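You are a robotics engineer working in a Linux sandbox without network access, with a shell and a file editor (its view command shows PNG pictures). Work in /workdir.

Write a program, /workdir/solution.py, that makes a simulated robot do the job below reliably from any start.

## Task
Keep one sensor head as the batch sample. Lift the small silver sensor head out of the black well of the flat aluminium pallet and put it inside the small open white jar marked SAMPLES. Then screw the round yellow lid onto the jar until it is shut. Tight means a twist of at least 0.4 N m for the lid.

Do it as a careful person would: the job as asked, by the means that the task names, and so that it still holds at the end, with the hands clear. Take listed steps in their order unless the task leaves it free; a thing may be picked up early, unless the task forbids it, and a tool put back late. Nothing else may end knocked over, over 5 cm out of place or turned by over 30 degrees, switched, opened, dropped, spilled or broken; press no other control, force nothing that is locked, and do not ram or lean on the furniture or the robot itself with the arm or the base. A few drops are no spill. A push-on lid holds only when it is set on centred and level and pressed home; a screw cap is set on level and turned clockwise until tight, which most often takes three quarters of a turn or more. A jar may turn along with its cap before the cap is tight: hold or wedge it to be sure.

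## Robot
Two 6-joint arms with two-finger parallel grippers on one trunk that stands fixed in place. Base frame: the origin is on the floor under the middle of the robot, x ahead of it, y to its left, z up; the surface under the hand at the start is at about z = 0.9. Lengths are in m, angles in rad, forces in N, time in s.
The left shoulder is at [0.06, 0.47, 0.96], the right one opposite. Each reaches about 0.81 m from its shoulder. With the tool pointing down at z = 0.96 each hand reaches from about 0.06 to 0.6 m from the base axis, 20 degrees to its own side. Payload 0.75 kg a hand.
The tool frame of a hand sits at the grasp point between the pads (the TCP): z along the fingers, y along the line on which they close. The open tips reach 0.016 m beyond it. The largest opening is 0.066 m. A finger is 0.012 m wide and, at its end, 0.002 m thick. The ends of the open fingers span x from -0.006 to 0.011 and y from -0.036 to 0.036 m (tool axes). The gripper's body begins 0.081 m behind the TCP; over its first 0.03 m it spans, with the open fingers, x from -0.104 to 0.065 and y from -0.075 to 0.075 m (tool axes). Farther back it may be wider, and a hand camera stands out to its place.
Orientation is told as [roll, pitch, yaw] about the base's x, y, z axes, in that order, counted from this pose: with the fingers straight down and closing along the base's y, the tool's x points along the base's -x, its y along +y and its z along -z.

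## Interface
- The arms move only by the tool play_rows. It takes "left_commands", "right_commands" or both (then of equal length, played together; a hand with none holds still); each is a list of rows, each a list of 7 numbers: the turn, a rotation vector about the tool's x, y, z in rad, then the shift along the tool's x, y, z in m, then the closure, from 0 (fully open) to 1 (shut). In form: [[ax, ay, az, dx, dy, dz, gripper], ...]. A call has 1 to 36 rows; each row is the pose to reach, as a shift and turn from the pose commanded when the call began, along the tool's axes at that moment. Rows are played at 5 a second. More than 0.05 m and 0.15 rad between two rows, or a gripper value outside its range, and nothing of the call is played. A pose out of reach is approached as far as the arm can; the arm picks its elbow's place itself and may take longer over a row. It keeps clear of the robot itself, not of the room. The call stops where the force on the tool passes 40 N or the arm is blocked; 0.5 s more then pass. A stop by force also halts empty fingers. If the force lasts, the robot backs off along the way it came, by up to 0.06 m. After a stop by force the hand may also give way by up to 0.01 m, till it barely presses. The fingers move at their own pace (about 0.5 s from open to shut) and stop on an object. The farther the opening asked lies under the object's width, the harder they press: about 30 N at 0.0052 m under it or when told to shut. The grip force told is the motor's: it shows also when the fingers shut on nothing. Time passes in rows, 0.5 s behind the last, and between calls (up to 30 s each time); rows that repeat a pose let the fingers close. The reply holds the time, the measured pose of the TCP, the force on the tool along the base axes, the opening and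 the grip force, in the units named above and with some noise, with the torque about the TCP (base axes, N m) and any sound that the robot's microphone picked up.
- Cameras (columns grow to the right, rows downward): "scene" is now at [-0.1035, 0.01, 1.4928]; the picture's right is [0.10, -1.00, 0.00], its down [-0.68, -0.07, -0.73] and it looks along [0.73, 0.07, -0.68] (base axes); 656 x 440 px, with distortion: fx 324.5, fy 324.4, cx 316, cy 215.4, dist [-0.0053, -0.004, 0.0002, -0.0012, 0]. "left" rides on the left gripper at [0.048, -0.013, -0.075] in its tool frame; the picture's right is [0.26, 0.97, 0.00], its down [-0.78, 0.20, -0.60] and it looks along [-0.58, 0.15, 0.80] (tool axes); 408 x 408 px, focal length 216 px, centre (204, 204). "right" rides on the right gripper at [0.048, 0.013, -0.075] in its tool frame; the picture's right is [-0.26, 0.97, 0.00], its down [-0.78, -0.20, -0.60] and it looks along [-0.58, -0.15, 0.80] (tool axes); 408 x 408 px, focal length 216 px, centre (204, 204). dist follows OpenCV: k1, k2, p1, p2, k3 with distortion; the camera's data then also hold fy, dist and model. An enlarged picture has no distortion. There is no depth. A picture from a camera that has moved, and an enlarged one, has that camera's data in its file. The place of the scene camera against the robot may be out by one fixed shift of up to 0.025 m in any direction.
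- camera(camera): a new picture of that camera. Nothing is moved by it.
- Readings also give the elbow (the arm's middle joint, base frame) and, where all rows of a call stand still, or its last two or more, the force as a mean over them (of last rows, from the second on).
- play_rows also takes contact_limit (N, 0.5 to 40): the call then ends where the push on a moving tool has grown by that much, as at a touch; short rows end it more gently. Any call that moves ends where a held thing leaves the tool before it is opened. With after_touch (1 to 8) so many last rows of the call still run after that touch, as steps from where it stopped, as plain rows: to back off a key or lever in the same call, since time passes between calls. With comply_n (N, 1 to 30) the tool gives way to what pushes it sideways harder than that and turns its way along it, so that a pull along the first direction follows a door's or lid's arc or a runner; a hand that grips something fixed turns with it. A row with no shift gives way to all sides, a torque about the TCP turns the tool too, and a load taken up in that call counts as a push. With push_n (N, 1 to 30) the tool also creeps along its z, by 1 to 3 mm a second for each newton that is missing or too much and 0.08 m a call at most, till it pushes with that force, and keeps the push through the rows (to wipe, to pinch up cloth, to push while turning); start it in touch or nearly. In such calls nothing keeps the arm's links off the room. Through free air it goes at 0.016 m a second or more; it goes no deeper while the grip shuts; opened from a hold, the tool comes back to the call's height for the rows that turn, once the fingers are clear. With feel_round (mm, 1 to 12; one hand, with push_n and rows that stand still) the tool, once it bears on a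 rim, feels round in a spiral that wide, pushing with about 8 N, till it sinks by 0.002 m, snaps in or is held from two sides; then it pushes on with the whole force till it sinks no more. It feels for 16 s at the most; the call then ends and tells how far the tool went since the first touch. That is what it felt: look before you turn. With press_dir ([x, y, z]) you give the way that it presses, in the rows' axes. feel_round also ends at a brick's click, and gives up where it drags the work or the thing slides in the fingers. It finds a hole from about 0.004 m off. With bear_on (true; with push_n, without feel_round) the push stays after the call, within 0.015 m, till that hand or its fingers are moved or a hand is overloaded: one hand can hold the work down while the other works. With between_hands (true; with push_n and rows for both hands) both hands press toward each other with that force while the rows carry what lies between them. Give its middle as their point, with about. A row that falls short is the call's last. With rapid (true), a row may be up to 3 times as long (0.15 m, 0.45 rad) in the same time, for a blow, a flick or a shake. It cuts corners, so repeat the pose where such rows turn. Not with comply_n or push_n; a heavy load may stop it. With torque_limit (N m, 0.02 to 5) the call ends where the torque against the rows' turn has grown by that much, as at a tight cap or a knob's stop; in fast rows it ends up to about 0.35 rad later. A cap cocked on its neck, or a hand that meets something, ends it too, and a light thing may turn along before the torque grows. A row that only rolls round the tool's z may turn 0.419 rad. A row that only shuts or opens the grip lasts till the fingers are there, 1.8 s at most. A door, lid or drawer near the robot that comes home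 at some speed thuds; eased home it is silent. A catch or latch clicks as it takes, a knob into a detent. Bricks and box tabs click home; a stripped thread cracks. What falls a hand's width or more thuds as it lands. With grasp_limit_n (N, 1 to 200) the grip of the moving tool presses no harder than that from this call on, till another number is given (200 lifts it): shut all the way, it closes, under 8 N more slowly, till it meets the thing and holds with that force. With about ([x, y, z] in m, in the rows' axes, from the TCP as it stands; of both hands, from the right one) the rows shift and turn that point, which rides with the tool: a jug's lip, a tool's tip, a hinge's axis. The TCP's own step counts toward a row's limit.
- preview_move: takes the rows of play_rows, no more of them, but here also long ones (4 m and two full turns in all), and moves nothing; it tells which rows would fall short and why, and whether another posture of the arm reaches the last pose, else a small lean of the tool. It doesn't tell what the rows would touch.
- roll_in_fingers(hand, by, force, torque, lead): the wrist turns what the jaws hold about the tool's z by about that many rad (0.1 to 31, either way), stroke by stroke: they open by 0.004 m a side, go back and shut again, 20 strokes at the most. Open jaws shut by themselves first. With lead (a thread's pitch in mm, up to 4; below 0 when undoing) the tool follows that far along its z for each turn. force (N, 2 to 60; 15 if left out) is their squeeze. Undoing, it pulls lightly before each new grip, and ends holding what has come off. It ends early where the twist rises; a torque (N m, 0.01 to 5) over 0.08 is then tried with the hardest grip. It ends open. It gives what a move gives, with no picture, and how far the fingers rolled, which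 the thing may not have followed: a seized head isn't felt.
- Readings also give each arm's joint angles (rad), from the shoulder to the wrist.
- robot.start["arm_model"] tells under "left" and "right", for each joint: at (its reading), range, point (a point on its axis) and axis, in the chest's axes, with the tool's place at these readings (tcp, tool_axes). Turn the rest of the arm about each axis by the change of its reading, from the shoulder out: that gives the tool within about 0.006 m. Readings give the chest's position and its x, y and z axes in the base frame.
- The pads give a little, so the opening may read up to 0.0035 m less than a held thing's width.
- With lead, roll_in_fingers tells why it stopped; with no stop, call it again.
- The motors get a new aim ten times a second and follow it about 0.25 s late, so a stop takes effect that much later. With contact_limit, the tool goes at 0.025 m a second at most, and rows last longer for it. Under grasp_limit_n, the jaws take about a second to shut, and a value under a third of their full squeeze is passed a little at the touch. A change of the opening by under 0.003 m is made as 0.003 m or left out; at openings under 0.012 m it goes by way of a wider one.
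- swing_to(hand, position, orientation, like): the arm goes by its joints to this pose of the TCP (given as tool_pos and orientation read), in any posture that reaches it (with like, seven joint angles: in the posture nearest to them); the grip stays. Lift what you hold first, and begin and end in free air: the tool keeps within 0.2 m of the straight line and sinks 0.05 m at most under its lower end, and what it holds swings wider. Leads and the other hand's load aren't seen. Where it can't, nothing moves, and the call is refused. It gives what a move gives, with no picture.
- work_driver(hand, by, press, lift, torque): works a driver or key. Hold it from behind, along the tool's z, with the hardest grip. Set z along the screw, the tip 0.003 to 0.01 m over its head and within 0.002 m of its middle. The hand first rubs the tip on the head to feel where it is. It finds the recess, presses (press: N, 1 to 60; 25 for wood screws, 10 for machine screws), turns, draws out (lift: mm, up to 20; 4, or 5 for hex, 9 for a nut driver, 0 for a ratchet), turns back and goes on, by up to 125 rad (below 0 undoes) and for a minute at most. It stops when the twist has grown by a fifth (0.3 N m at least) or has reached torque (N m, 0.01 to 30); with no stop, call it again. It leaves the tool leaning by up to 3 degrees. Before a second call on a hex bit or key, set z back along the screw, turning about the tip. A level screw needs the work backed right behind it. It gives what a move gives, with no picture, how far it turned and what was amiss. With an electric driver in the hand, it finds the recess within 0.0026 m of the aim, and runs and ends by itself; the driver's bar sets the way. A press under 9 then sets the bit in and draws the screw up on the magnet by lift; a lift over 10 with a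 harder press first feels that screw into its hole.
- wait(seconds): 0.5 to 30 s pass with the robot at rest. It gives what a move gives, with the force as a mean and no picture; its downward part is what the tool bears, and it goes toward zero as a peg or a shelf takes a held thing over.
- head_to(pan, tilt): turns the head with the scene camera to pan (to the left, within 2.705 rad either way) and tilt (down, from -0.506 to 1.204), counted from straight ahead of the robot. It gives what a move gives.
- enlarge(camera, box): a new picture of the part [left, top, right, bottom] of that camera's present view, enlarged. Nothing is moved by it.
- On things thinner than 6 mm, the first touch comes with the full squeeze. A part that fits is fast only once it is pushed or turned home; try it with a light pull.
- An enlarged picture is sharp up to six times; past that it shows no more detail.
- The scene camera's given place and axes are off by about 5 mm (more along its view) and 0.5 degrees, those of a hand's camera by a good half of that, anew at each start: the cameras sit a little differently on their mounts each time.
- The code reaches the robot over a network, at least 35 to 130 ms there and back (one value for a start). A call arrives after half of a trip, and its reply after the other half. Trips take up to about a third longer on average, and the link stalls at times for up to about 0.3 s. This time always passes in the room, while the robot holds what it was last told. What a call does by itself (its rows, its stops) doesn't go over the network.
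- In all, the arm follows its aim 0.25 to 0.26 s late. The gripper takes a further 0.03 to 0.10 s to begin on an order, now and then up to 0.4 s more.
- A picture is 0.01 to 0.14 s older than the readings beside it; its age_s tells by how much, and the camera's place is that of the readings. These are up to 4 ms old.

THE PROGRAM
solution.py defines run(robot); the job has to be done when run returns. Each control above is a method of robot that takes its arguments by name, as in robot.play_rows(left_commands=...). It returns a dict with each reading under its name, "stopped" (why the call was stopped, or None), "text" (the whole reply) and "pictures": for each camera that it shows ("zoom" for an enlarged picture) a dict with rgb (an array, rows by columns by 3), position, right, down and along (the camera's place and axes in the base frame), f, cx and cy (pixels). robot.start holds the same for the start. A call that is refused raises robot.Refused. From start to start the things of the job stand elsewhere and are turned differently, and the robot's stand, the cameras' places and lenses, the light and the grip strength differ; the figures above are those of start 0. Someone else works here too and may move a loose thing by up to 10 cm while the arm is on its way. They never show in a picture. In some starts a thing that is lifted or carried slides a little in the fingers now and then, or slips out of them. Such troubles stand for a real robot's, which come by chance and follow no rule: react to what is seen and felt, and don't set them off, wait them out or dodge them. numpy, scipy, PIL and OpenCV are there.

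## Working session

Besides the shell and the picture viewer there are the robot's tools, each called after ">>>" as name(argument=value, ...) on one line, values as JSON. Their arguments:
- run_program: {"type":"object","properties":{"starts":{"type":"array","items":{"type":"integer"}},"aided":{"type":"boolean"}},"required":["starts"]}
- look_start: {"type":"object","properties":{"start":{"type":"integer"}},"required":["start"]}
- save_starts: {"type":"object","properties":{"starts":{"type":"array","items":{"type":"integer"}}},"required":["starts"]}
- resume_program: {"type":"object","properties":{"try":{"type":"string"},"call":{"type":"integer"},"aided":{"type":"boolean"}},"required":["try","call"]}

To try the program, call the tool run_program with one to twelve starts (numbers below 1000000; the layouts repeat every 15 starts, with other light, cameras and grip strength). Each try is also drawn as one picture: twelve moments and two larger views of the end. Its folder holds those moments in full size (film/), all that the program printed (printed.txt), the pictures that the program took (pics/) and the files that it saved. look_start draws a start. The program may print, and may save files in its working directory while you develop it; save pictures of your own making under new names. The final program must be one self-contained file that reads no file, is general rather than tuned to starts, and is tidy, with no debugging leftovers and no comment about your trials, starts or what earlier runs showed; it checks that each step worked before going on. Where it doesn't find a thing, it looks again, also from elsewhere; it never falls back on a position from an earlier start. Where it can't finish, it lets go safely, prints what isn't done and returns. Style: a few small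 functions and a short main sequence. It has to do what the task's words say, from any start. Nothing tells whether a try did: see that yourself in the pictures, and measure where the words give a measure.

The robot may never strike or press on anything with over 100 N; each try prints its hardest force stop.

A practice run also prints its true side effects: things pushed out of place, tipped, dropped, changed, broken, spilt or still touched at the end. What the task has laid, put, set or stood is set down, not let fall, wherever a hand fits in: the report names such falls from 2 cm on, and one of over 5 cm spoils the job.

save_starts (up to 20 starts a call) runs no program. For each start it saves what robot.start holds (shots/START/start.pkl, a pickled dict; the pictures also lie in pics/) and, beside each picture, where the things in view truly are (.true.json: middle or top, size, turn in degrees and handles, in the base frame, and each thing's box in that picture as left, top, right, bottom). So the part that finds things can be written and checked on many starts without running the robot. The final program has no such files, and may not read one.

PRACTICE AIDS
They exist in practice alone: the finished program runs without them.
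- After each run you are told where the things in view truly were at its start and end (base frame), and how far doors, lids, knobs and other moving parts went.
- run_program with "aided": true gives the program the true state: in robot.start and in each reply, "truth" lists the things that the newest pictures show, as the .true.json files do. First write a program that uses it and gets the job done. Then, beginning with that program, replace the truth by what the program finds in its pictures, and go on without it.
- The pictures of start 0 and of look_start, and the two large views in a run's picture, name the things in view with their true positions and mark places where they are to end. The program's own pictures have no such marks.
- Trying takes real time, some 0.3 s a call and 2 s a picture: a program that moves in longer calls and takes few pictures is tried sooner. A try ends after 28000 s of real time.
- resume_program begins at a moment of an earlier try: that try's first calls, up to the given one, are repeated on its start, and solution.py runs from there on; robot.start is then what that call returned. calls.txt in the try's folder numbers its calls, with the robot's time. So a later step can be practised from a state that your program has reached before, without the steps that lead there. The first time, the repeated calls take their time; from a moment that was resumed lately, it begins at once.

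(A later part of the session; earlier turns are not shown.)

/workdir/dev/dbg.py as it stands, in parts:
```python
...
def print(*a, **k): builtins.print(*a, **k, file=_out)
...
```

>>> run_program(starts=[110,111,112,113,114,115,116,117,118,119,120,121])

```text
start 110: the program ran to its end; ended at 313 s after 254 calls; force stops 0; side effects: none; picture: runs/043_start110/film.png
truly, at the start (base frame, m): sensor head middle [0.47, -0.09, 0.921], turned -90.0 degrees; sample jar middle [0.334, 0.095, 0.924], turned -176.0 degrees; lid middle [0.41, 0.15, 0.906], turned -90.0 degrees; red emergency stop button middle [0.548, 0.295, 0.965], slid to 0.0 (shut 0.0, open 0.006); blue reset button middle [0.553, 0.375, 0.95], slid to -0.0 (shut 0.0, open 0.003); main switch middle [0.607, 0.285, 0.954], turned to 90.0 degrees (shut 0.0, open 90.0); conveyor switch middle [0.607, 0.345, 0.954], turned to 0.0 degrees (shut 0.0, open 70.0); black camera button middle [0.553, 0.425, 0.95], slid to -0.0 (shut 0.0, open 0.003); conveyor pallet middle [0.47, -0.09, 0.912], turned -90.0 degrees; transfer switch middle [0.607, 0.405, 0.954], turned to 0.0 degrees (shut 0.0, open 70.0); white gauge button middle [0.553, 0.475, 0.95], slid to -0.0 (shut 0.0, open 0.003); cure time dial middle [0.72, 0.13, 1.019], turned to 0.0 degrees (shut 0.0, open 110.0)
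truly, at the end (base frame, m): sample jar middle [0.324, 0.096, 0.924], turned 91.0 degrees; red emergency stop button middle [0.548, 0.295, 0.965], slid to 0.0 (shut 0.0, open 0.006); lid middle [0.324, 0.096, 0.946], turned -16.0 degrees; blue reset button middle [0.553, 0.375, 0.95], slid to -0.0 (shut 0.0, open 0.003); black camera button middle [0.553, 0.425, 0.95], slid to -0.0 (shut 0.0, open 0.003); white gauge button middle [0.553, 0.475, 0.95], slid to -0.0 (shut 0.0, open 0.003); conveyor switch middle [0.607, 0.345, 0.954], turned to 0.0 degrees (shut 0.0, open 70.0); transfer switch middle [0.607, 0.405, 0.954], turned to 0.0 degrees (shut 0.0, open 70.0); main switch middle [0.607, 0.285, 0.954], turned to 90.0 degrees (shut 0.0, open 90.0); glue dose dial middle [0.607, 0.465, 0.954], turned to 55.0 degrees (shut 0.0, open 110.0); conveyor pallet middle [0.47, -0.09, 0.912], turned -90.0 degrees
truly, parts that move: red emergency stop button slides from 0 (shut) to 6 (open) mm: 0 at the start, 0 to 0 on the way, 0 at the end; blue reset button slides from 0 (shut) to 3 (open) mm: -0 at the start, -0 to -0 on the way, -0 at the end; main switch turns from 0 (shut) to 90 (open) degrees: 90 at the start, 90 to 90 on the way, 90 at the end; conveyor switch turns from 0 (shut) to 70 (open) degrees: 0 at the start, 0 to 0 on the way, 0 at the end; black camera button slides from 0 (shut) to 3 (open) mm: -0 at the start, -0 to -0 on the way, -0 at the end; transfer switch turns from 0 (shut) to 70 (open) degrees: 0 at the start, 0 to 0 on the way, 0 at the end; white gauge button slides from 0 (shut) to 3 (open) mm: -0 at the start, -0 to -0 on the way, -0 at the end; cure time dial turns from 0 (shut) to 110 (open) degrees: 0 at the start, 0 to 0 on the way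, 0 at the end
Setback: the sensor head isn't where it was
Setback: stopped in row 7 (left hand): the held thing left the tool; the commanded pose is now the measured one
The lid is tight at a wrist torque of 0.79 N m.
Done: the sensor head is in the shut jar.

start 111: the program ran to its end; ended at 378 s after 294 calls; force stops 0; side effects: none; picture: runs/043_start111/film.png
truly, at the start (base frame, m): sensor head middle [0.47, -0.19, 0.921], turned -90.0 degrees; sample jar middle [0.322, -0.095, 0.924], turned 30.0 degrees; conveyor pallet middle [0.47, -0.19, 0.912], turned -90.0 degrees; green glue button middle [0.553, 0.425, 0.95], slid to -0.0 (shut 0.0, open 0.003); white gauge button middle [0.553, 0.375, 0.95], slid to -0.0 (shut 0.0, open 0.003); black camera button middle [0.553, 0.325, 0.95], slid to -0.0 (shut 0.0, open 0.003); shuttle switch middle [0.607, 0.425, 0.954], turned to 0.0 degrees (shut 0.0, open 70.0); purge cup middle [0.55, 0.61, 0.915], turned -90.0 degrees; blue reset button middle [0.553, 0.275, 0.95], slid to -0.0 (shut 0.0, open 0.003); glue dose dial middle [0.607, 0.365, 0.954], turned to 55.0 degrees (shut 0.0, open 110.0); lid middle [0.41, 0.05, 0.906], turned -90.0 degrees; transfer switch middle [0.607, 0.305, 0.954], turned to 0.0 degrees (shut 0.0, open 70.0); red emergency stop button middle [0.548, 0.195, 0.965], slid to 0.0 (shut 0.0, open 0.006); conveyor switch middle [0.607, 0.245, 0.954], turned to 0.0 degrees (shut 0.0, open 70.0)
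truly, at the end (base frame, m): sample jar middle [0.316, -0.088, 0.924], turned -122.0 degrees; white gauge button middle [0.553, 0.375, 0.95], slid to -0.0 (shut 0.0, open 0.003); black camera button middle [0.553, 0.325, 0.95], slid to -0.0 (shut 0.0, open 0.003); green glue button middle [0.553, 0.425, 0.95], slid to -0.0 (shut 0.0, open 0.003); lid middle [0.316, -0.088, 0.946], turned -69.0 degrees; blue reset button middle [0.553, 0.275, 0.95], slid to -0.0 (shut 0.0, open 0.003); conveyor pallet middle [0.47, -0.19, 0.912], turned -90.0 degrees; red emergency stop button middle [0.548, 0.195, 0.965], slid to 0.0 (shut 0.0, open 0.006); glue dose dial middle [0.607, 0.365, 0.954], turned to 55.0 degrees (shut 0.0, open 110.0); shuttle switch middle [0.607, 0.425, 0.954], turned to 0.0 degrees (shut 0.0, open 70.0); transfer switch middle [0.607, 0.305, 0.954], turned to 0.0 degrees (shut 0.0, open 70.0); conveyor switch middle [0.607, 0.245, 0.954], turned to 0.0 degrees (shut 0.0, open 70.0); main switch middle [0.607, 0.185, 0.954], turned to 90.0 degrees (shut 0.0, open 90.0); purge cup middle [0.55, 0.61, 0.915], turned -90.0 degrees
truly, parts that move: green glue button slides from 0 (shut) to 3 (open) mm: -0 at the start, -0 to -0 on the way, -0 at the end; white gauge button slides from 0 (shut) to 3 (open) mm: -0 at the start, -0 to -0 on the way, -0 at the end; black camera button slides from 0 (shut) to 3 (open) mm: -0 at the start, -0 to -0 on the way, -0 at the end; shuttle switch turns from 0 (shut) to 70 (open) degrees: 0 at the start, 0 to 0 on the way, 0 at the end; blue reset button slides from 0 (shut) to 3 (open) mm: -0 at the start, -0 to -0 on the way, -0 at the end; glue dose dial turns from 0 (shut) to 110 (open) degrees: 55 at the start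, 55 to 55 on the way, 55 at the end; transfer switch turns from 0 (shut) to 70 (open) degrees: 0 at the start, 0 to 0 on the way, 0 at the end; red emergency stop button slides from 0 (shut) to 6 (open) mm: 0 at the start, 0 to 0 on the way, 0 at the end
Setback: the sensor head isn't where it was
The lid is tight at a wrist torque of 0.78 N m.
Done: the sensor head is in the shut jar.

start 112: the program ran to its end; ended at 269 s after 219 calls; force stops 0; side effects: none; picture: runs/043_start112/film.png
truly, at the start (base frame, m): sensor head middle [0.47, -0.09, 0.921], turned -90.0 degrees; sample jar middle [0.329, 0.076, 0.924], turned 95.0 degrees; lid middle [0.41, 0.15, 0.906], turned -90.0 degrees; red emergency stop button middle [0.548, 0.295, 0.965], slid to 0.0 (shut 0.0, open 0.006); main switch middle [0.607, 0.285, 0.954], turned to 90.0 degrees (shut 0.0, open 90.0); blue reset button middle [0.553, 0.375, 0.95], slid to -0.0 (shut 0.0, open 0.003); conveyor pallet middle [0.47, -0.09, 0.912], turned -90.0 degrees; conveyor switch middle [0.607, 0.345, 0.954], turned to 0.0 degrees (shut 0.0, open 70.0); black camera button middle [0.553, 0.425, 0.95], slid to -0.0 (shut 0.0, open 0.003); transfer switch middle [0.607, 0.405, 0.954], turned to 0.0 degrees (shut 0.0, open 70.0); cure time dial middle [0.72, 0.13, 1.019], turned to 0.0 degrees (shut 0.0, open 110.0); white gauge button middle [0.553, 0.475, 0.95], slid to -0.0 (shut 0.0, open 0.003); top right drawer middle [0.427, -0.018, 0.748], slid to 0.0 (shut 0.0, open 0.36)
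truly, at the end (base frame, m): sample jar middle [0.329, 0.085, 0.924], turned 69.0 degrees; red emergency stop button middle [0.548, 0.295, 0.965], slid to 0.0 (shut 0.0, open 0.006); lid middle [0.329, 0.085, 0.946], turned 44.0 degrees; blue reset button middle [0.553, 0.375, 0.95], slid to -0.0 (shut 0.0, open 0.003); black camera button middle [0.553, 0.425, 0.95], slid to -0.0 (shut 0.0, open 0.003); white gauge button middle [0.553, 0.475, 0.95], slid to -0.0 (shut 0.0, open 0.003); conveyor switch middle [0.607, 0.345, 0.954], turned to 0.0 degrees (shut 0.0, open 70.0); transfer switch middle [0.607, 0.405, 0.954], turned to 0.0 degrees (shut 0.0, open 70.0); main switch middle [0.607, 0.285, 0.954], turned to 90.0 degrees (shut 0.0, open 90.0); glue dose dial middle [0.607, 0.465, 0.954], turned to 55.0 degrees (shut 0.0, open 110.0); conveyor pallet middle [0.47, -0.09, 0.912], turned -90.0 degrees
truly, parts that move: red emergency stop button slides from 0 (shut) to 6 (open) mm: 0 at the start, 0 to 0 on the way, 0 at the end; main switch turns from 0 (shut) to 90 (open) degrees: 90 at the start, 90 to 90 on the way, 90 at the end; blue reset button slides from 0 (shut) to 3 (open) mm: -0 at the start, -0 to -0 on the way, -0 at the end; conveyor switch turns from 0 (shut) to 70 (open) degrees: 0 at the start, 0 to 0 on the way, 0 at the end; black camera button slides from 0 (shut) to 3 (open) mm: -0 at the start, -0 to -0 on the way, -0 at the end; transfer switch turns from 0 (shut) to 70 (open) degrees: 0 at the start, 0 to 0 on the way, 0 at the end; cure time dial turns from 0 (shut) to 110 (open) degrees: 0 at the start, 0 to 0 on the way, 0 at the end; white gauge button slides from 0 (shut) to 3 (open) mm: -0 at the start, -0 to -0 on the way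, -0 at the end
Setback: the sensor head isn't where it was
The lid is tight at a wrist torque of 0.85 N m.
Done: the sensor head is in the shut jar.

start 113: the program ran to its end; ended at 350 s after 291 calls; force stops 0; side effects: none; picture: runs/043_start113/film.png
truly, at the start (base frame, m): sensor head middle [0.47, -0.14, 0.921], turned -90.0 degrees; sample jar middle [0.317, 0.001, 0.924], turned 21.0 degrees; lid middle [0.41, 0.1, 0.906], turned -90.0 degrees; conveyor pallet middle [0.47, -0.14, 0.912], turned -90.0 degrees; red emergency stop button middle [0.548, 0.245, 0.965], slid to 0.0 (shut 0.0, open 0.006); blue reset button middle [0.553, 0.325, 0.95], slid to -0.0 (shut 0.0, open 0.003); main switch middle [0.607, 0.235, 0.954], turned to 90.0 degrees (shut 0.0, open 90.0); top right drawer middle [0.427, -0.068, 0.748], slid to 0.0 (shut 0.0, open 0.36); conveyor switch middle [0.607, 0.295, 0.954], turned to 0.0 degrees (shut 0.0, open 70.0); black camera button middle [0.553, 0.375, 0.95], slid to -0.0 (shut 0.0, open 0.003)
truly, at the end (base frame, m): sample jar middle [0.32, -0.005, 0.924], turned -114.0 degrees; black camera button middle [0.553, 0.375, 0.95], slid to -0.0 (shut 0.0, open 0.003); blue reset button middle [0.553, 0.325, 0.95], slid to -0.0 (shut 0.0, open 0.003); white gauge button middle [0.553, 0.425, 0.95], slid to -0.0 (shut 0.0, open 0.003); red emergency stop button middle [0.548, 0.245, 0.965], slid to 0.0 (shut 0.0, open 0.006); green glue button middle [0.553, 0.475, 0.95], slid to -0.0 (shut 0.0, open 0.003); transfer switch middle [0.607, 0.355, 0.954], turned to 0.0 degrees (shut 0.0, open 70.0); glue dose dial middle [0.607, 0.415, 0.954], turned to 55.0 degrees (shut 0.0, open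 110.0); conveyor switch middle [0.607, 0.295, 0.954], turned to 0.0 degrees (shut 0.0, open 70.0); conveyor pallet middle [0.47, -0.14, 0.912], turned -90.0 degrees; shuttle switch middle [0.607, 0.475, 0.954], turned to 0.0 degrees (shut 0.0, open 70.0); main switch middle [0.607, 0.235, 0.954], turned to 90.0 degrees (shut 0.0, open 90.0); lid middle [0.32, -0.005, 0.946], turned -65.0 degrees
truly, parts that move: red emergency stop button slides from 0 (shut) to 6 (open) mm: 0 at the start, 0 to 0 on the way, 0 at the end; blue reset button slides from 0 (shut) to 3 (open) mm: -0 at the start, -0 to -0 on the way, -0 at the end; main switch turns from 0 (shut) to 90 (open) degrees: 90 at the start, 90 to 90 on the way, 90 at the end; top right drawer slides from 0 (shut) to 360 (open) mm: 0 at the start, 0 to 0 on the way, 0 at the end; conveyor switch turns from 0 (shut) to 70 (open) degrees: 0 at the start, 0 to 0 on the way, 0 at the end; black camera button slides from 0 (shut) to 3 (open) mm: -0 at the start, -0 to -0 on the way, -0 at the end; white gauge button slides from 0 (shut) to 3 (open) mm: -0 at the start, -0 to -0 on the way, -0 at the end; green glue button slides from 0 (shut) to 3 (open) mm: -0 at the start, -0 to -0 on the way, -0 at the end
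The lid is tight at a wrist torque of 0.83 N m.
Done: the sensor head is in the shut jar.

start 114: the program ran to its end; ended at 487 s after 393 calls; force stops 0; side effects: none; picture: runs/043_start114/film.png
truly, at the start (base frame, m): sensor head middle [0.47, -0.19, 0.921], turned -90.0 degrees; sample jar middle [0.317, -0.012, 0.924], turned -71.0 degrees; lid middle [0.41, 0.05, 0.906], turned -90.0 degrees; conveyor pallet middle [0.47, -0.19, 0.912], turned -90.0 degrees; red emergency stop button middle [0.548, 0.195, 0.965], slid to 0.0 (shut 0.0, open 0.006); main switch middle [0.607, 0.185, 0.954], turned to 90.0 degrees (shut 0.0, open 90.0); blue reset button middle [0.553, 0.275, 0.95], slid to -0.0 (shut 0.0, open 0.003); top right drawer middle [0.427, -0.118, 0.748], slid to 0.0 (shut 0.0, open 0.36); conveyor switch middle [0.607, 0.245, 0.954], turned to 0.0 degrees (shut 0.0, open 70.0); black camera button middle [0.553, 0.325, 0.95], slid to -0.0 (shut 0.0, open 0.003); purple start button middle [0.72, -0.06, 1.015], slid to -0.0 (shut 0.0, open 0.003)
truly, at the end (base frame, m): sample jar middle [0.319, -0.022, 0.924], turned 151.0 degrees; white gauge button middle [0.553, 0.375, 0.95], slid to -0.0 (shut 0.0, open 0.003); black camera button middle [0.553, 0.325, 0.95], slid to -0.0 (shut 0.0, open 0.003); green glue button middle [0.553, 0.425, 0.95], slid to -0.0 (shut 0.0, open 0.003); blue reset button middle [0.553, 0.275, 0.95], slid to -0.0 (shut 0.0, open 0.003); red emergency stop button middle [0.548, 0.195, 0.965], slid to 0.0 (shut 0.0, open 0.006); conveyor pallet middle [0.47, -0.19, 0.912], turned -90.0 degrees; glue dose dial middle [0.607, 0.365, 0.954], turned to 55.0 degrees (shut 0.0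, open 110.0); transfer switch middle [0.607, 0.305, 0.954], turned to 0.0 degrees (shut 0.0, open 70.0); shuttle switch middle [0.607, 0.425, 0.954], turned to 0.0 degrees (shut 0.0, open 70.0); conveyor switch middle [0.607, 0.245, 0.954], turned to 0.0 degrees (shut 0.0, open 70.0); lid middle [0.319, -0.022, 0.946], turned -42.0 degrees; main switch middle [0.607, 0.185, 0.954], turned to 90.0 degrees (shut 0.0, open 90.0); purge cup middle [0.55, 0.61, 0.915], turned -90.0 degrees
truly, parts that move: red emergency stop button slides from 0 (shut) to 6 (open) mm: 0 at the start, 0 to 0 on the way, 0 at the end; main switch turns from 0 (shut) to 90 (open) degrees: 90 at the start, 90 to 90 on the way, 90 at the end; blue reset button slides from 0 (shut) to 3 (open) mm: -0 at the start, -0 to -0 on the way, -0 at the end; top right drawer slides from 0 (shut) to 360 (open) mm: 0 at the start, 0 to 0 on the way, 0 at the end; conveyor switch turns from 0 (shut) to 70 (open) degrees: 0 at the start, 0 to 0 on the way, 0 at the end; black camera button slides from 0 (shut) to 3 (open) mm: -0 at the start, -0 to -0 on the way, -0 at the end; purple start button slides from 0 (shut) to 3 (open) mm: -0 at the start, -0 to -0 on the way, -0 at the end; white gauge button slides from 0 (shut) to 3 (open) mm: -0 at the start, -0 to -0 on the way, -0 at the end
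Setback: the lid doesn't sit level in the fingers
Setback: stopped in row 8 (left hand): the held thing left the tool; the commanded pose is now the measured one
The lid is tight at a wrist torque of 0.77 N m.
Done: the sensor head is in the shut jar.

start 115: the program ran to its end; ended at 283 s after 245 calls; force stops 0; side effects: none; picture: runs/043_start115/film.png
truly, at the start (base frame, m): sensor head middle [0.52, -0.09, 0.921], turned -90.0 degrees; sample jar middle [0.408, 0.067, 0.924], turned -173.0 degrees; lid middle [0.46, 0.15, 0.906], turned -90.0 degrees; conveyor pallet middle [0.52, -0.09, 0.912], turned -90.0 degrees; red emergency stop button middle [0.598, 0.295, 0.965], slid to 0.0 (shut 0.0, open 0.006)
truly, at the end (base frame, m): sample jar middle [0.408, 0.061, 0.924], turned 172.0 degrees; red emergency stop button middle [0.598, 0.295, 0.965], slid to 0.0 (shut 0.0, open 0.006); lid middle [0.408, 0.061, 0.946], turned 47.0 degrees; blue reset button middle [0.603, 0.375, 0.95], slid to -0.0 (shut 0.0, open 0.003); black camera button middle [0.603, 0.425, 0.95], slid to -0.0 (shut 0.0, open 0.003); white gauge button middle [0.603, 0.475, 0.95], slid to -0.0 (shut 0.0, open 0.003); conveyor switch middle [0.657, 0.345, 0.954], turned to 0.0 degrees (shut 0.0, open 70.0); transfer switch middle [0.657, 0.405, 0.954], turned to 0.0 degrees (shut 0.0, open 70.0); main switch middle [0.657, 0.285, 0.954], turned to 90.0 degrees (shut 0.0, open 90.0); glue dose dial middle [0.657, 0.465, 0.954], turned to 55.0 degrees (shut 0.0, open 110.0); conveyor pallet middle [0.52, -0.09, 0.912], turned -90.0 degrees
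truly, parts that move: red emergency stop button slides from 0 (shut) to 6 (open) mm: 0 at the start, 0 to 0 on the way, 0 at the end; blue reset button slides from 0 (shut) to 3 (open) mm: -0 at the start, -0 to -0 on the way, -0 at the end; black camera button slides from 0 (shut) to 3 (open) mm: -0 at the start, -0 to -0 on the way, -0 at the end; white gauge button slides from 0 (shut) to 3 (open) mm: -0 at the start, -0 to -0 on the way, -0 at the end; green glue button slides from 0 (shut) to 3 (open) mm: -0 at the start, -0 to -0 on the way, -0 at the end; conveyor switch turns from 0 (shut) to 70 (open) degrees: 0 at the start, 0 to 0 on the way, 0 at the end; transfer switch turns from 0 (shut) to 70 (open) degrees: 0 at the start, 0 to 0 on the way, 0 at the end; main switch turns from 0 (shut) to 90 (open) degrees: 90 at the start, 90 to 90 on the way, 90 at the end
The lid is tight at a wrist torque of 0.75 N m.
Done: the sensor head is in the shut jar.

start 116: the program ran to its end; ended at 249 s after 199 calls; force stops 0; side effects: none; picture: runs/043_start116/film.png
truly, at the start (base frame, m): sensor head middle [0.47, -0.09, 0.921], turned -90.0 degrees; sample jar middle [0.354, 0.079, 0.924], turned -127.0 degrees; lid middle [0.41, 0.15, 0.906], turned -90.0 degrees; red emergency stop button middle [0.548, 0.295, 0.965], slid to 0.0 (shut 0.0, open 0.006); blue reset button middle [0.553, 0.375, 0.95], slid to -0.0 (shut 0.0, open 0.003); main switch middle [0.607, 0.285, 0.954], turned to 90.0 degrees (shut 0.0, open 90.0); black camera button middle [0.553, 0.425, 0.95], slid to -0.0 (shut 0.0, open 0.003); conveyor switch middle [0.607, 0.345, 0.954], turned to 0.0 degrees (shut 0.0, open 70.0); conveyor pallet middle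 [0.47, -0.09, 0.912], turned -90.0 degrees; transfer switch middle [0.607, 0.405, 0.954], turned to 0.0 degrees (shut 0.0, open 70.0)
truly, at the end (base frame, m): sample jar middle [0.355, 0.086, 0.924], turned -150.0 degrees; red emergency stop button middle [0.548, 0.295, 0.965], slid to 0.0 (shut 0.0, open 0.006); blue reset button middle [0.553, 0.375, 0.95], slid to -0.0 (shut 0.0, open 0.003); black camera button middle [0.553, 0.425, 0.95], slid to -0.0 (shut 0.0, open 0.003); lid middle [0.355, 0.086, 0.946], turned 36.0 degrees; white gauge button middle [0.553, 0.475, 0.95], slid to -0.0 (shut 0.0, open 0.003); conveyor switch middle [0.607, 0.345, 0.954], turned to 0.0 degrees (shut 0.0, open 70.0); transfer switch middle [0.607, 0.405, 0.954], turned to 0.0 degrees (shut 0.0, open 70.0); main switch middle [0.607, 0.285, 0.954], turned to 90.0 degrees (shut 0.0, open 90.0); glue dose dial middle [0.607, 0.465, 0.954], turned to 55.0 degrees (shut 0.0, open 110.0); conveyor pallet middle [0.47, -0.09, 0.912], turned -90.0 degrees
truly, parts that move: red emergency stop button slides from 0 (shut) to 6 (open) mm: 0 at the start, 0 to 0 on the way, 0 at the end; blue reset button slides from 0 (shut) to 3 (open) mm: -0 at the start, -0 to -0 on the way, -0 at the end; main switch turns from 0 (shut) to 90 (open) degrees: 90 at the start, 90 to 90 on the way, 90 at the end; black camera button slides from 0 (shut) to 3 (open) mm: -0 at the start, -0 to -0 on the way, -0 at the end; conveyor switch turns from 0 (shut) to 70 (open) degrees: 0 at the start, 0 to 0 on the way, 0 at the end; transfer switch turns from 0 (shut) to 70 (open) degrees: 0 at the start, 0 to 0 on the way, 0 at the end; glue dose dial turns from 0 (shut) to 110 (open) degrees: 55 at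 the start, 55 to 55 on the way, 55 at the end; shuttle switch turns from 0 (shut) to 70 (open) degrees: 0 at the start, 0 to 0 on the way, 0 at the end
Setback: the sensor head isn't where it was
The lid is tight at a wrist torque of 0.78 N m.
Done: the sensor head is in the shut jar.

start 117: the program ran to its end; ended at 252 s after 203 calls; force stops 0; side effects: none; picture: runs/043_start117/film.png
truly, at the start (base frame, m): sensor head middle [0.47, -0.04, 0.921], turned -90.0 degrees; sample jar middle [0.317, 0.106, 0.924], turned -80.0 degrees; lid middle [0.41, 0.2, 0.906], turned -90.0 degrees; red emergency stop button middle [0.548, 0.345, 0.965], slid to 0.0 (shut 0.0, open 0.006); conveyor pallet middle [0.47, -0.04, 0.912], turned -90.0 degrees; main switch middle [0.607, 0.335, 0.954], turned to 90.0 degrees (shut 0.0, open 90.0); blue reset button middle [0.553, 0.425, 0.95], slid to -0.0 (shut 0.0, open 0.003); conveyor switch middle [0.607, 0.395, 0.954], turned to 0.0 degrees (shut 0.0, open 70.0); black camera button middle [0.553, 0.475, 0.95], slid to -0.0 (shut 0.0, open 0.003); transfer switch middle [0.607, 0.455, 0.954], turned to 0.0 degrees (shut 0.0, open 70.0); top right drawer middle [0.427, 0.032, 0.748], slid to 0.0 (shut 0.0, open 0.36); cure time dial middle [0.72, 0.18, 1.019], turned to 0.0 degrees (shut 0.0, open 110.0)
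truly, at the end (base frame, m): sample jar middle [0.334, 0.103, 0.924], turned -171.0 degrees; red emergency stop button middle [0.548, 0.345, 0.965], slid to 0.0 (shut 0.0, open 0.006); lid middle [0.334, 0.103, 0.946], turned -20.0 degrees; blue reset button middle [0.553, 0.425, 0.95], slid to -0.0 (shut 0.0, open 0.003); black camera button middle [0.553, 0.475, 0.95], slid to -0.0 (shut 0.0, open 0.003); main switch middle [0.607, 0.335, 0.954], turned to 90.0 degrees (shut 0.0, open 90.0); conveyor switch middle [0.607, 0.395, 0.954], turned to 0.0 degrees (shut 0.0, open 70.0); transfer switch middle [0.607, 0.455, 0.954], turned to 0.0 degrees (shut 0.0, open 70.0); green glue button middle [0.553, 0.575, 0.95], slid to -0.0 (shut 0.0, open 0.003)
truly, parts that move: red emergency stop button slides from 0 (shut) to 6 (open) mm: 0 at the start, 0 to 0 on the way, 0 at the end; main switch turns from 0 (shut) to 90 (open) degrees: 90 at the start, 90 to 90 on the way, 90 at the end; blue reset button slides from 0 (shut) to 3 (open) mm: -0 at the start, -0 to -0 on the way, -0 at the end; conveyor switch turns from 0 (shut) to 70 (open) degrees: 0 at the start, 0 to 0 on the way, 0 at the end; black camera button slides from 0 (shut) to 3 (open) mm: -0 at the start, -0 to -0 on the way, -0 at the end; transfer switch turns from 0 (shut) to 70 (open) degrees: 0 at the start, 0 to 0 on the way, 0 at the end; top right drawer slides from 0 (shut) to 360 (open) mm: 0 at the start, 0 to 0 on the way, 0 at the end; cure time dial turns from 0 (shut) to 110 (open) degrees: 0 at the start, 0 to 0 on the way, 0 at the end
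Setback: the jar isn't where it was
The lid is tight at a wrist torque of 0.75 N m.
Done: the sensor head is in the shut jar.

start 118: the program ran to its end; ended at 354 s after 277 calls; force stops 0; side effects: none; picture: runs/043_start118/film.png
truly, at the start (base frame, m): sensor head middle [0.47, -0.14, 0.921], turned -90.0 degrees; sample jar middle [0.335, -0.028, 0.924], turned 22.0 degrees; lid middle [0.41, 0.1, 0.906], turned -90.0 degrees; conveyor pallet middle [0.47, -0.14, 0.912], turned -90.0 degrees; red emergency stop button middle [0.548, 0.245, 0.965], slid to 0.0 (shut 0.0, open 0.006); main switch middle [0.607, 0.235, 0.954], turned to 90.0 degrees (shut 0.0, open 90.0); blue reset button middle [0.553, 0.325, 0.95], slid to -0.0 (shut 0.0, open 0.003); top right drawer middle [0.427, -0.068, 0.748], slid to 0.0 (shut 0.0, open 0.36); conveyor switch middle [0.607, 0.295, 0.954], turned to 0.0 degrees (shut 0.0, open 70.0); black camera button middle [0.553, 0.375, 0.95], slid to -0.0 (shut 0.0, open 0.003)
truly, at the end (base frame, m): sample jar middle [0.33, -0.031, 0.924], turned -149.0 degrees; black camera button middle [0.553, 0.375, 0.95], slid to -0.0 (shut 0.0, open 0.003); blue reset button middle [0.553, 0.325, 0.95], slid to -0.0 (shut 0.0, open 0.003); white gauge button middle [0.553, 0.425, 0.95], slid to -0.0 (shut 0.0, open 0.003); red emergency stop button middle [0.548, 0.245, 0.965], slid to 0.0 (shut 0.0, open 0.006); green glue button middle [0.553, 0.475, 0.95], slid to -0.0 (shut 0.0, open 0.003); transfer switch middle [0.607, 0.355, 0.954], turned to 0.0 degrees (shut 0.0, open 70.0); glue dose dial middle [0.607, 0.415, 0.954], turned to 55.0 degrees (shut 0.0, open 110.0); conveyor switch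 middle [0.607, 0.295, 0.954], turned to 0.0 degrees (shut 0.0, open 70.0); conveyor pallet middle [0.47, -0.14, 0.912], turned -90.0 degrees; shuttle switch middle [0.607, 0.475, 0.954], turned to 0.0 degrees (shut 0.0, open 70.0); main switch middle [0.607, 0.235, 0.954], turned to 90.0 degrees (shut 0.0, open 90.0); lid middle [0.33, -0.031, 0.946], turned -108.0 degrees
truly, parts that move: red emergency stop button slides from 0 (shut) to 6 (open) mm: 0 at the start, 0 to 0 on the way, 0 at the end; main switch turns from 0 (shut) to 90 (open) degrees: 90 at the start, 90 to 90 on the way, 90 at the end; blue reset button slides from 0 (shut) to 3 (open) mm: -0 at the start, -0 to -0 on the way, -0 at the end; top right drawer slides from 0 (shut) to 360 (open) mm: 0 at the start, 0 to 0 on the way, 0 at the end; conveyor switch turns from 0 (shut) to 70 (open) degrees: 0 at the start, 0 to 0 on the way, 0 at the end; black camera button slides from 0 (shut) to 3 (open) mm: -0 at the start, -0 to -0 on the way, -0 at the end; white gauge button slides from 0 (shut) to 3 (open) mm: -0 at the start, -0 to -0 on the way, -0 at the end; transfer switch turns from 0 (shut) to 70 (open) degrees: 0 at the start, 0 to 0 on the way, 0 at the end
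The lid is tight at a wrist torque of 0.84 N m.
Done: the sensor head is in the shut jar.

start 119: the program ran to its end; ended at 271 s after 203 calls; force stops 0; side effects: none; picture: runs/043_start119/film.png
truly, at the start (base frame, m): sensor head middle [0.47, -0.09, 0.921], turned -90.0 degrees; sample jar middle [0.334, 0.128, 0.924], turned -108.0 degrees; lid middle [0.41, 0.15, 0.906], turned -90.0 degrees; conveyor pallet middle [0.47, -0.09, 0.912], turned -90.0 degrees; red emergency stop button middle [0.548, 0.295, 0.965], slid to 0.0 (shut 0.0, open 0.006); blue reset button middle [0.553, 0.375, 0.95], slid to -0.0 (shut 0.0, open 0.003); main switch middle [0.607, 0.285, 0.954], turned to 90.0 degrees (shut 0.0, open 90.0); conveyor switch middle [0.607, 0.345, 0.954], turned to 0.0 degrees (shut 0.0, open 70.0); black camera button middle [0.553, 0.425, 0.95], slid to -0.0 (shut 0.0, open 0.003); top right drawer middle [0.427, -0.018, 0.748], slid to 0.0 (shut 0.0, open 0.36); transfer switch middle [0.607, 0.405, 0.954], turned to 0.0 degrees (shut 0.0, open 70.0); white gauge button middle [0.553, 0.475, 0.95], slid to -0.0 (shut 0.0, open 0.003); cure time dial middle [0.72, 0.13, 1.019], turned to 0.0 degrees (shut 0.0, open 110.0)
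truly, at the end (base frame, m): sample jar middle [0.335, 0.137, 0.924], turned -142.0 degrees; lid middle [0.335, 0.137, 0.946], turned 65.0 degrees; red emergency stop button middle [0.548, 0.295, 0.965], slid to 0.0 (shut 0.0, open 0.006); blue reset button middle [0.553, 0.375, 0.95], slid to -0.0 (shut 0.0, open 0.003); black camera button middle [0.553, 0.425, 0.95], slid to -0.0 (shut 0.0, open 0.003); white gauge button middle [0.553, 0.475, 0.95], slid to -0.0 (shut 0.0, open 0.003); conveyor switch middle [0.607, 0.345, 0.954], turned to 0.0 degrees (shut 0.0, open 70.0); transfer switch middle [0.607, 0.405, 0.954], turned to 0.0 degrees (shut 0.0, open 70.0); main switch middle [0.607, 0.285, 0.954], turned to 90.0 degrees (shut 0.0, open 90.0); glue dose dial middle [0.607, 0.465, 0.954], turned to 55.0 degrees (shut 0.0, open 110.0); conveyor pallet middle [0.47, -0.09, 0.912], turned -90.0 degrees
truly, parts that move: red emergency stop button slides from 0 (shut) to 6 (open) mm: 0 at the start, 0 to 0 on the way, 0 at the end; blue reset button slides from 0 (shut) to 3 (open) mm: -0 at the start, -0 to -0 on the way, -0 at the end; main switch turns from 0 (shut) to 90 (open) degrees: 90 at the start, 90 to 90 on the way, 90 at the end; conveyor switch turns from 0 (shut) to 70 (open) degrees: 0 at the start, 0 to 0 on the way, 0 at the end; black camera button slides from 0 (shut) to 3 (open) mm: -0 at the start, -0 to -0 on the way, -0 at the end; top right drawer slides from 0 (shut) to 360 (open) mm: 0 at the start, 0 to 0 on the way, 0 at the end; transfer switch turns from 0 (shut) to 70 (open) degrees: 0 at the start, 0 to 0 on the way, 0 at the end; white gauge button slides from 0 (shut) to 3 (open) mm: -0 at the start, -0 to -0 on the way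, -0 at the end
Setback: the sensor head isn't where it was
The lid is tight at a wrist torque of 0.83 N m.
Done: the sensor head is in the shut jar.

start 120: the program ran to its end; ended at 347 s after 280 calls; force stops 0; side effects: none; picture: runs/043_start120/film.png
truly, at the start (base frame, m): sensor head middle [0.47, -0.09, 0.921], turned -90.0 degrees; sample jar middle [0.406, 0.063, 0.924], turned -39.0 degrees; lid middle [0.41, 0.15, 0.906], turned -90.0 degrees; conveyor pallet middle [0.47, -0.09, 0.912], turned -90.0 degrees; red emergency stop button middle [0.548, 0.295, 0.965], slid to 0.0 (shut 0.0, open 0.006); main switch middle [0.607, 0.285, 0.954], turned to 90.0 degrees (shut 0.0, open 90.0); blue reset button middle [0.553, 0.375, 0.95], slid to -0.0 (shut 0.0, open 0.003); top right drawer middle [0.427, -0.018, 0.748], slid to 0.0 (shut 0.0, open 0.36); conveyor switch middle [0.607, 0.345, 0.954], turned to 0.0 degrees (shut 0.0, open 70.0)
truly, at the end (base frame, m): sample jar middle [0.483, 0.072, 0.924], turned -144.0 degrees; red emergency stop button middle [0.548, 0.295, 0.965], slid to 0.0 (shut 0.0, open 0.006); blue reset button middle [0.553, 0.375, 0.95], slid to -0.0 (shut 0.0, open 0.003); black camera button middle [0.553, 0.425, 0.95], slid to -0.0 (shut 0.0, open 0.003); white gauge button middle [0.553, 0.475, 0.95], slid to -0.0 (shut 0.0, open 0.003); conveyor switch middle [0.607, 0.345, 0.954], turned to 0.0 degrees (shut 0.0, open 70.0); transfer switch middle [0.607, 0.405, 0.954], turned to 0.0 degrees (shut 0.0, open 70.0); main switch middle [0.607, 0.285, 0.954], turned to 90.0 degrees (shut 0.0, open 90.0); glue dose dial middle [0.607, 0.465, 0.954], turned to 55.0 degrees (shut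 0.0, open 110.0); lid middle [0.483, 0.072, 0.946], turned -57.0 degrees; conveyor pallet middle [0.47, -0.09, 0.912], turned -90.0 degrees
truly, parts that move: red emergency stop button slides from 0 (shut) to 6 (open) mm: 0 at the start, 0 to 0 on the way, 0 at the end; main switch turns from 0 (shut) to 90 (open) degrees: 90 at the start, 90 to 90 on the way, 90 at the end; blue reset button slides from 0 (shut) to 3 (open) mm: -0 at the start, -0 to -0 on the way, -0 at the end; top right drawer slides from 0 (shut) to 360 (open) mm: 0 at the start, 0 to 0 on the way, 0 at the end; conveyor switch turns from 0 (shut) to 70 (open) degrees: 0 at the start, 0 to 0 on the way, 0 at the end; black camera button slides from 0 (shut) to 3 (open) mm: -0 at the start, -0 to -0 on the way, -0 at the end; white gauge button slides from 0 (shut) to 3 (open) mm: -0 at the start, -0 to -0 on the way, -0 at the end; green glue button slides from 0 (shut) to 3 (open) mm: -0 at the start, -0 to -0 on the way, -0 at the end
Setback: the jar isn't where it was
The lid is tight at a wrist torque of 0.77 N m.
Done: the sensor head is in the shut jar.

start 121: the program ran to its end; ended at 281 s after 207 calls; force stops 0; side effects: none; picture: runs/043_start121/film.png
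truly, at the start (base frame, m): sensor head middle [0.47, -0.14, 0.921], turned -90.0 degrees; sample jar middle [0.379, 0.007, 0.924], turned 18.0 degrees; lid middle [0.41, 0.1, 0.906], turned -90.0 degrees; conveyor pallet middle [0.47, -0.14, 0.912], turned -90.0 degrees; red emergency stop button middle [0.548, 0.245, 0.965], slid to 0.0 (shut 0.0, open 0.006); main switch middle [0.607, 0.235, 0.954], turned to 90.0 degrees (shut 0.0, open 90.0); blue reset button middle [0.553, 0.325, 0.95], slid to -0.0 (shut 0.0, open 0.003); top right drawer middle [0.427, -0.068, 0.748], slid to 0.0 (shut 0.0, open 0.36); conveyor switch middle [0.607, 0.295, 0.954], turned to 0.0 degrees (shut 0.0, open 70.0); black camera button middle [0.553, 0.375, 0.95], slid to -0.0 (shut 0.0, open 0.003)
truly, at the end (base frame, m): sample jar middle [0.325, 0.052, 0.924], turned -54.0 degrees; black camera button middle [0.553, 0.375, 0.95], slid to -0.0 (shut 0.0, open 0.003); blue reset button middle [0.553, 0.325, 0.95], slid to -0.0 (shut 0.0, open 0.003); white gauge button middle [0.553, 0.425, 0.95], slid to -0.0 (shut 0.0, open 0.003); red emergency stop button middle [0.548, 0.245, 0.965], slid to 0.0 (shut 0.0, open 0.006); green glue button middle [0.553, 0.475, 0.95], slid to -0.0 (shut 0.0, open 0.003); lid middle [0.325, 0.052, 0.946], turned -2.0 degrees; transfer switch middle [0.607, 0.355, 0.954], turned to 0.0 degrees (shut 0.0, open 70.0); glue dose dial middle [0.607, 0.415, 0.954], turned to 55.0 degrees (shut 0.0, open 110.0); conveyor switch middle [0.607, 0.295, 0.954], turned to 0.0 degrees (shut 0.0, open 70.0); conveyor pallet middle [0.47, -0.14, 0.912], turned -90.0 degrees; shuttle switch middle [0.607, 0.475, 0.954], turned to 0.0 degrees (shut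 0.0, open 70.0); main switch middle [0.607, 0.235, 0.954], turned to 90.0 degrees (shut 0.0, open 90.0)
truly, parts that move: red emergency stop button slides from 0 (shut) to 6 (open) mm: 0 at the start, 0 to 0 on the way, 0 at the end; main switch turns from 0 (shut) to 90 (open) degrees: 90 at the start, 90 to 90 on the way, 90 at the end; blue reset button slides from 0 (shut) to 3 (open) mm: -0 at the start, -0 to -0 on the way, -0 at the end; top right drawer slides from 0 (shut) to 360 (open) mm: 0 at the start, 0 to 0 on the way, 0 at the end; conveyor switch turns from 0 (shut) to 70 (open) degrees: 0 at the start, 0 to 0 on the way, 0 at the end; black camera button slides from 0 (shut) to 3 (open) mm: -0 at the start, -0 to -0 on the way, -0 at the end; white gauge button slides from 0 (shut) to 3 (open) mm: -0 at the start, -0 to -0 on the way, -0 at the end; green glue button slides from 0 (shut) to 3 (open) mm: -0 at the start, -0 to -0 on the way, -0 at the end
Setback: the jar isn't where it was
The lid is tight at a wrist torque of 0.81 N m.
Done: the sensor head is in the shut jar.
```

```bash
cd /workdir; ls runs/043_start113 runs/042_start503; cat runs/043_start113/printed.txt; python - <<'E'
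import pickle,glob,re,collections
out=collections.defaultdict(list)
for run in sorted(glob.glob('/workdir/runs/0[2-4]*')):
    try: L=pickle.load(open(run+'/log.pkl','rb'))
    except Exception: continue
    s=int(run.split('start')[1])
    for e in L[::-1]:
        r=e[2]
        t={x['name']:x for x in r.get('truth') or []}
        if 'lid' in t and 'sample jar' in t:
            a,b=t['lid'],t['sample jar']
            k=[k for k in a if 'turn' in k or 'yaw' in k][0]
            if abs(a['centre'][2]-0.946)<0.003 and not a.get('tilt'):
                out[s%15].append('%s:%d(%.4f)'%(run.split('/')[-1].replace('_start','/'),(a[k]-b[k]+180)%360-180,a['centre'][2]-b['centre'][2]))
            break
for k in sorted(out): print(k,' '.join(out[k]))
E
```

```text
runs/042_start503:
calls.txt
film
film.png
log.pkl
pics
printed.txt
solution.py

runs/043_start113:
calls.txt
film
film.png
pics
printed.txt
solution.py
The lid is tight at a wrist torque of 0.83 N m.
Done: the sensor head is in the shut jar.
0 023/30:86(0.0220) 027/45:86(0.0220) 028/60:81(0.0220) 032/75:84(0.0220) 041/90:78(0.0220) 042/90:88(0.0220)
1 022/31:43(0.0220) 027/46:66(0.0220) 028/61:50(0.0220) 032/76:43(0.0220) 041/91:58(0.0220)
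2 020/17:-136(0.0220) 023/17:-138(0.0220) 026/32:-140(0.0220) 027/47:-136(0.0220) 030/62:-136(0.0220) 033/77:-134(0.0220) 041/92:-136(0.0220)
3 024/33:-49(0.0220) 027/48:-47(0.0220) 032/63:-49(0.0220) 032/78:-1(0.0220) 041/93:-39(0.0220)
4 020/19:-128(0.0220) 022/19:139(0.0240) 022/34:-120(0.0220) 023/19:-118(0.0220) 027/49:-120(0.0220) 030/64:-122(0.0220) 032/79:-121(0.0220) 041/109:-119(0.0220) 042/109:-126(0.0220)
5 023/35:-104(0.0220) 027/50:-107(0.0220) 030/65:-102(0.0220) 033/80:-108(0.0220) 042/500:-106(0.0220)
6 020/6:46(0.0210) 024/36:57(0.0220) 027/51:61(0.0220) 030/66:51(0.0220) 032/81:42(0.0220) 042/501:53(0.0220)
7 024/37:-29(0.0220) 028/52:-25(0.0220) 030/67:-27(0.0220) 033/82:-27(0.0220) 042/502:-28(0.0220)
8 024/38:53(0.0220) 028/53:52(0.0220) 030/68:49(0.0220) 033/83:51(0.0220) 042/503:82(0.0220)
9 020/24:163(0.0220) 024/39:167(0.0220) 028/54:-159(0.0220) 029/54:-159(0.0220) 030/69:162(0.0220) 032/84:168(0.0220) 042/504:166(0.0220)
10 024/40:-126(0.0220) 028/55:-129(0.0220) 030/70:-127(0.0220) 033/85:-131(0.0220) 042/505:-126(0.0220)
11 024/41:-171(0.0220) 028/56:-172(0.0220) 030/71:-170(0.0220) 033/86:-171(0.0220)
12 027/42:149(0.0220) 028/57:150(0.0220) 032/72:152(0.0220) 033/87:145(0.0220) 041/102:145(0.0220)
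13 027/43:51(0.0220) 028/58:31(0.0220) 032/73:45(0.0220) 033/73:44(0.0220) 033/88:44(0.0220)
14 027/44:-148(0.0220) 028/59:-151(0.0220) 032/74:-150(0.0220) 033/89:-147(0.0220)
```

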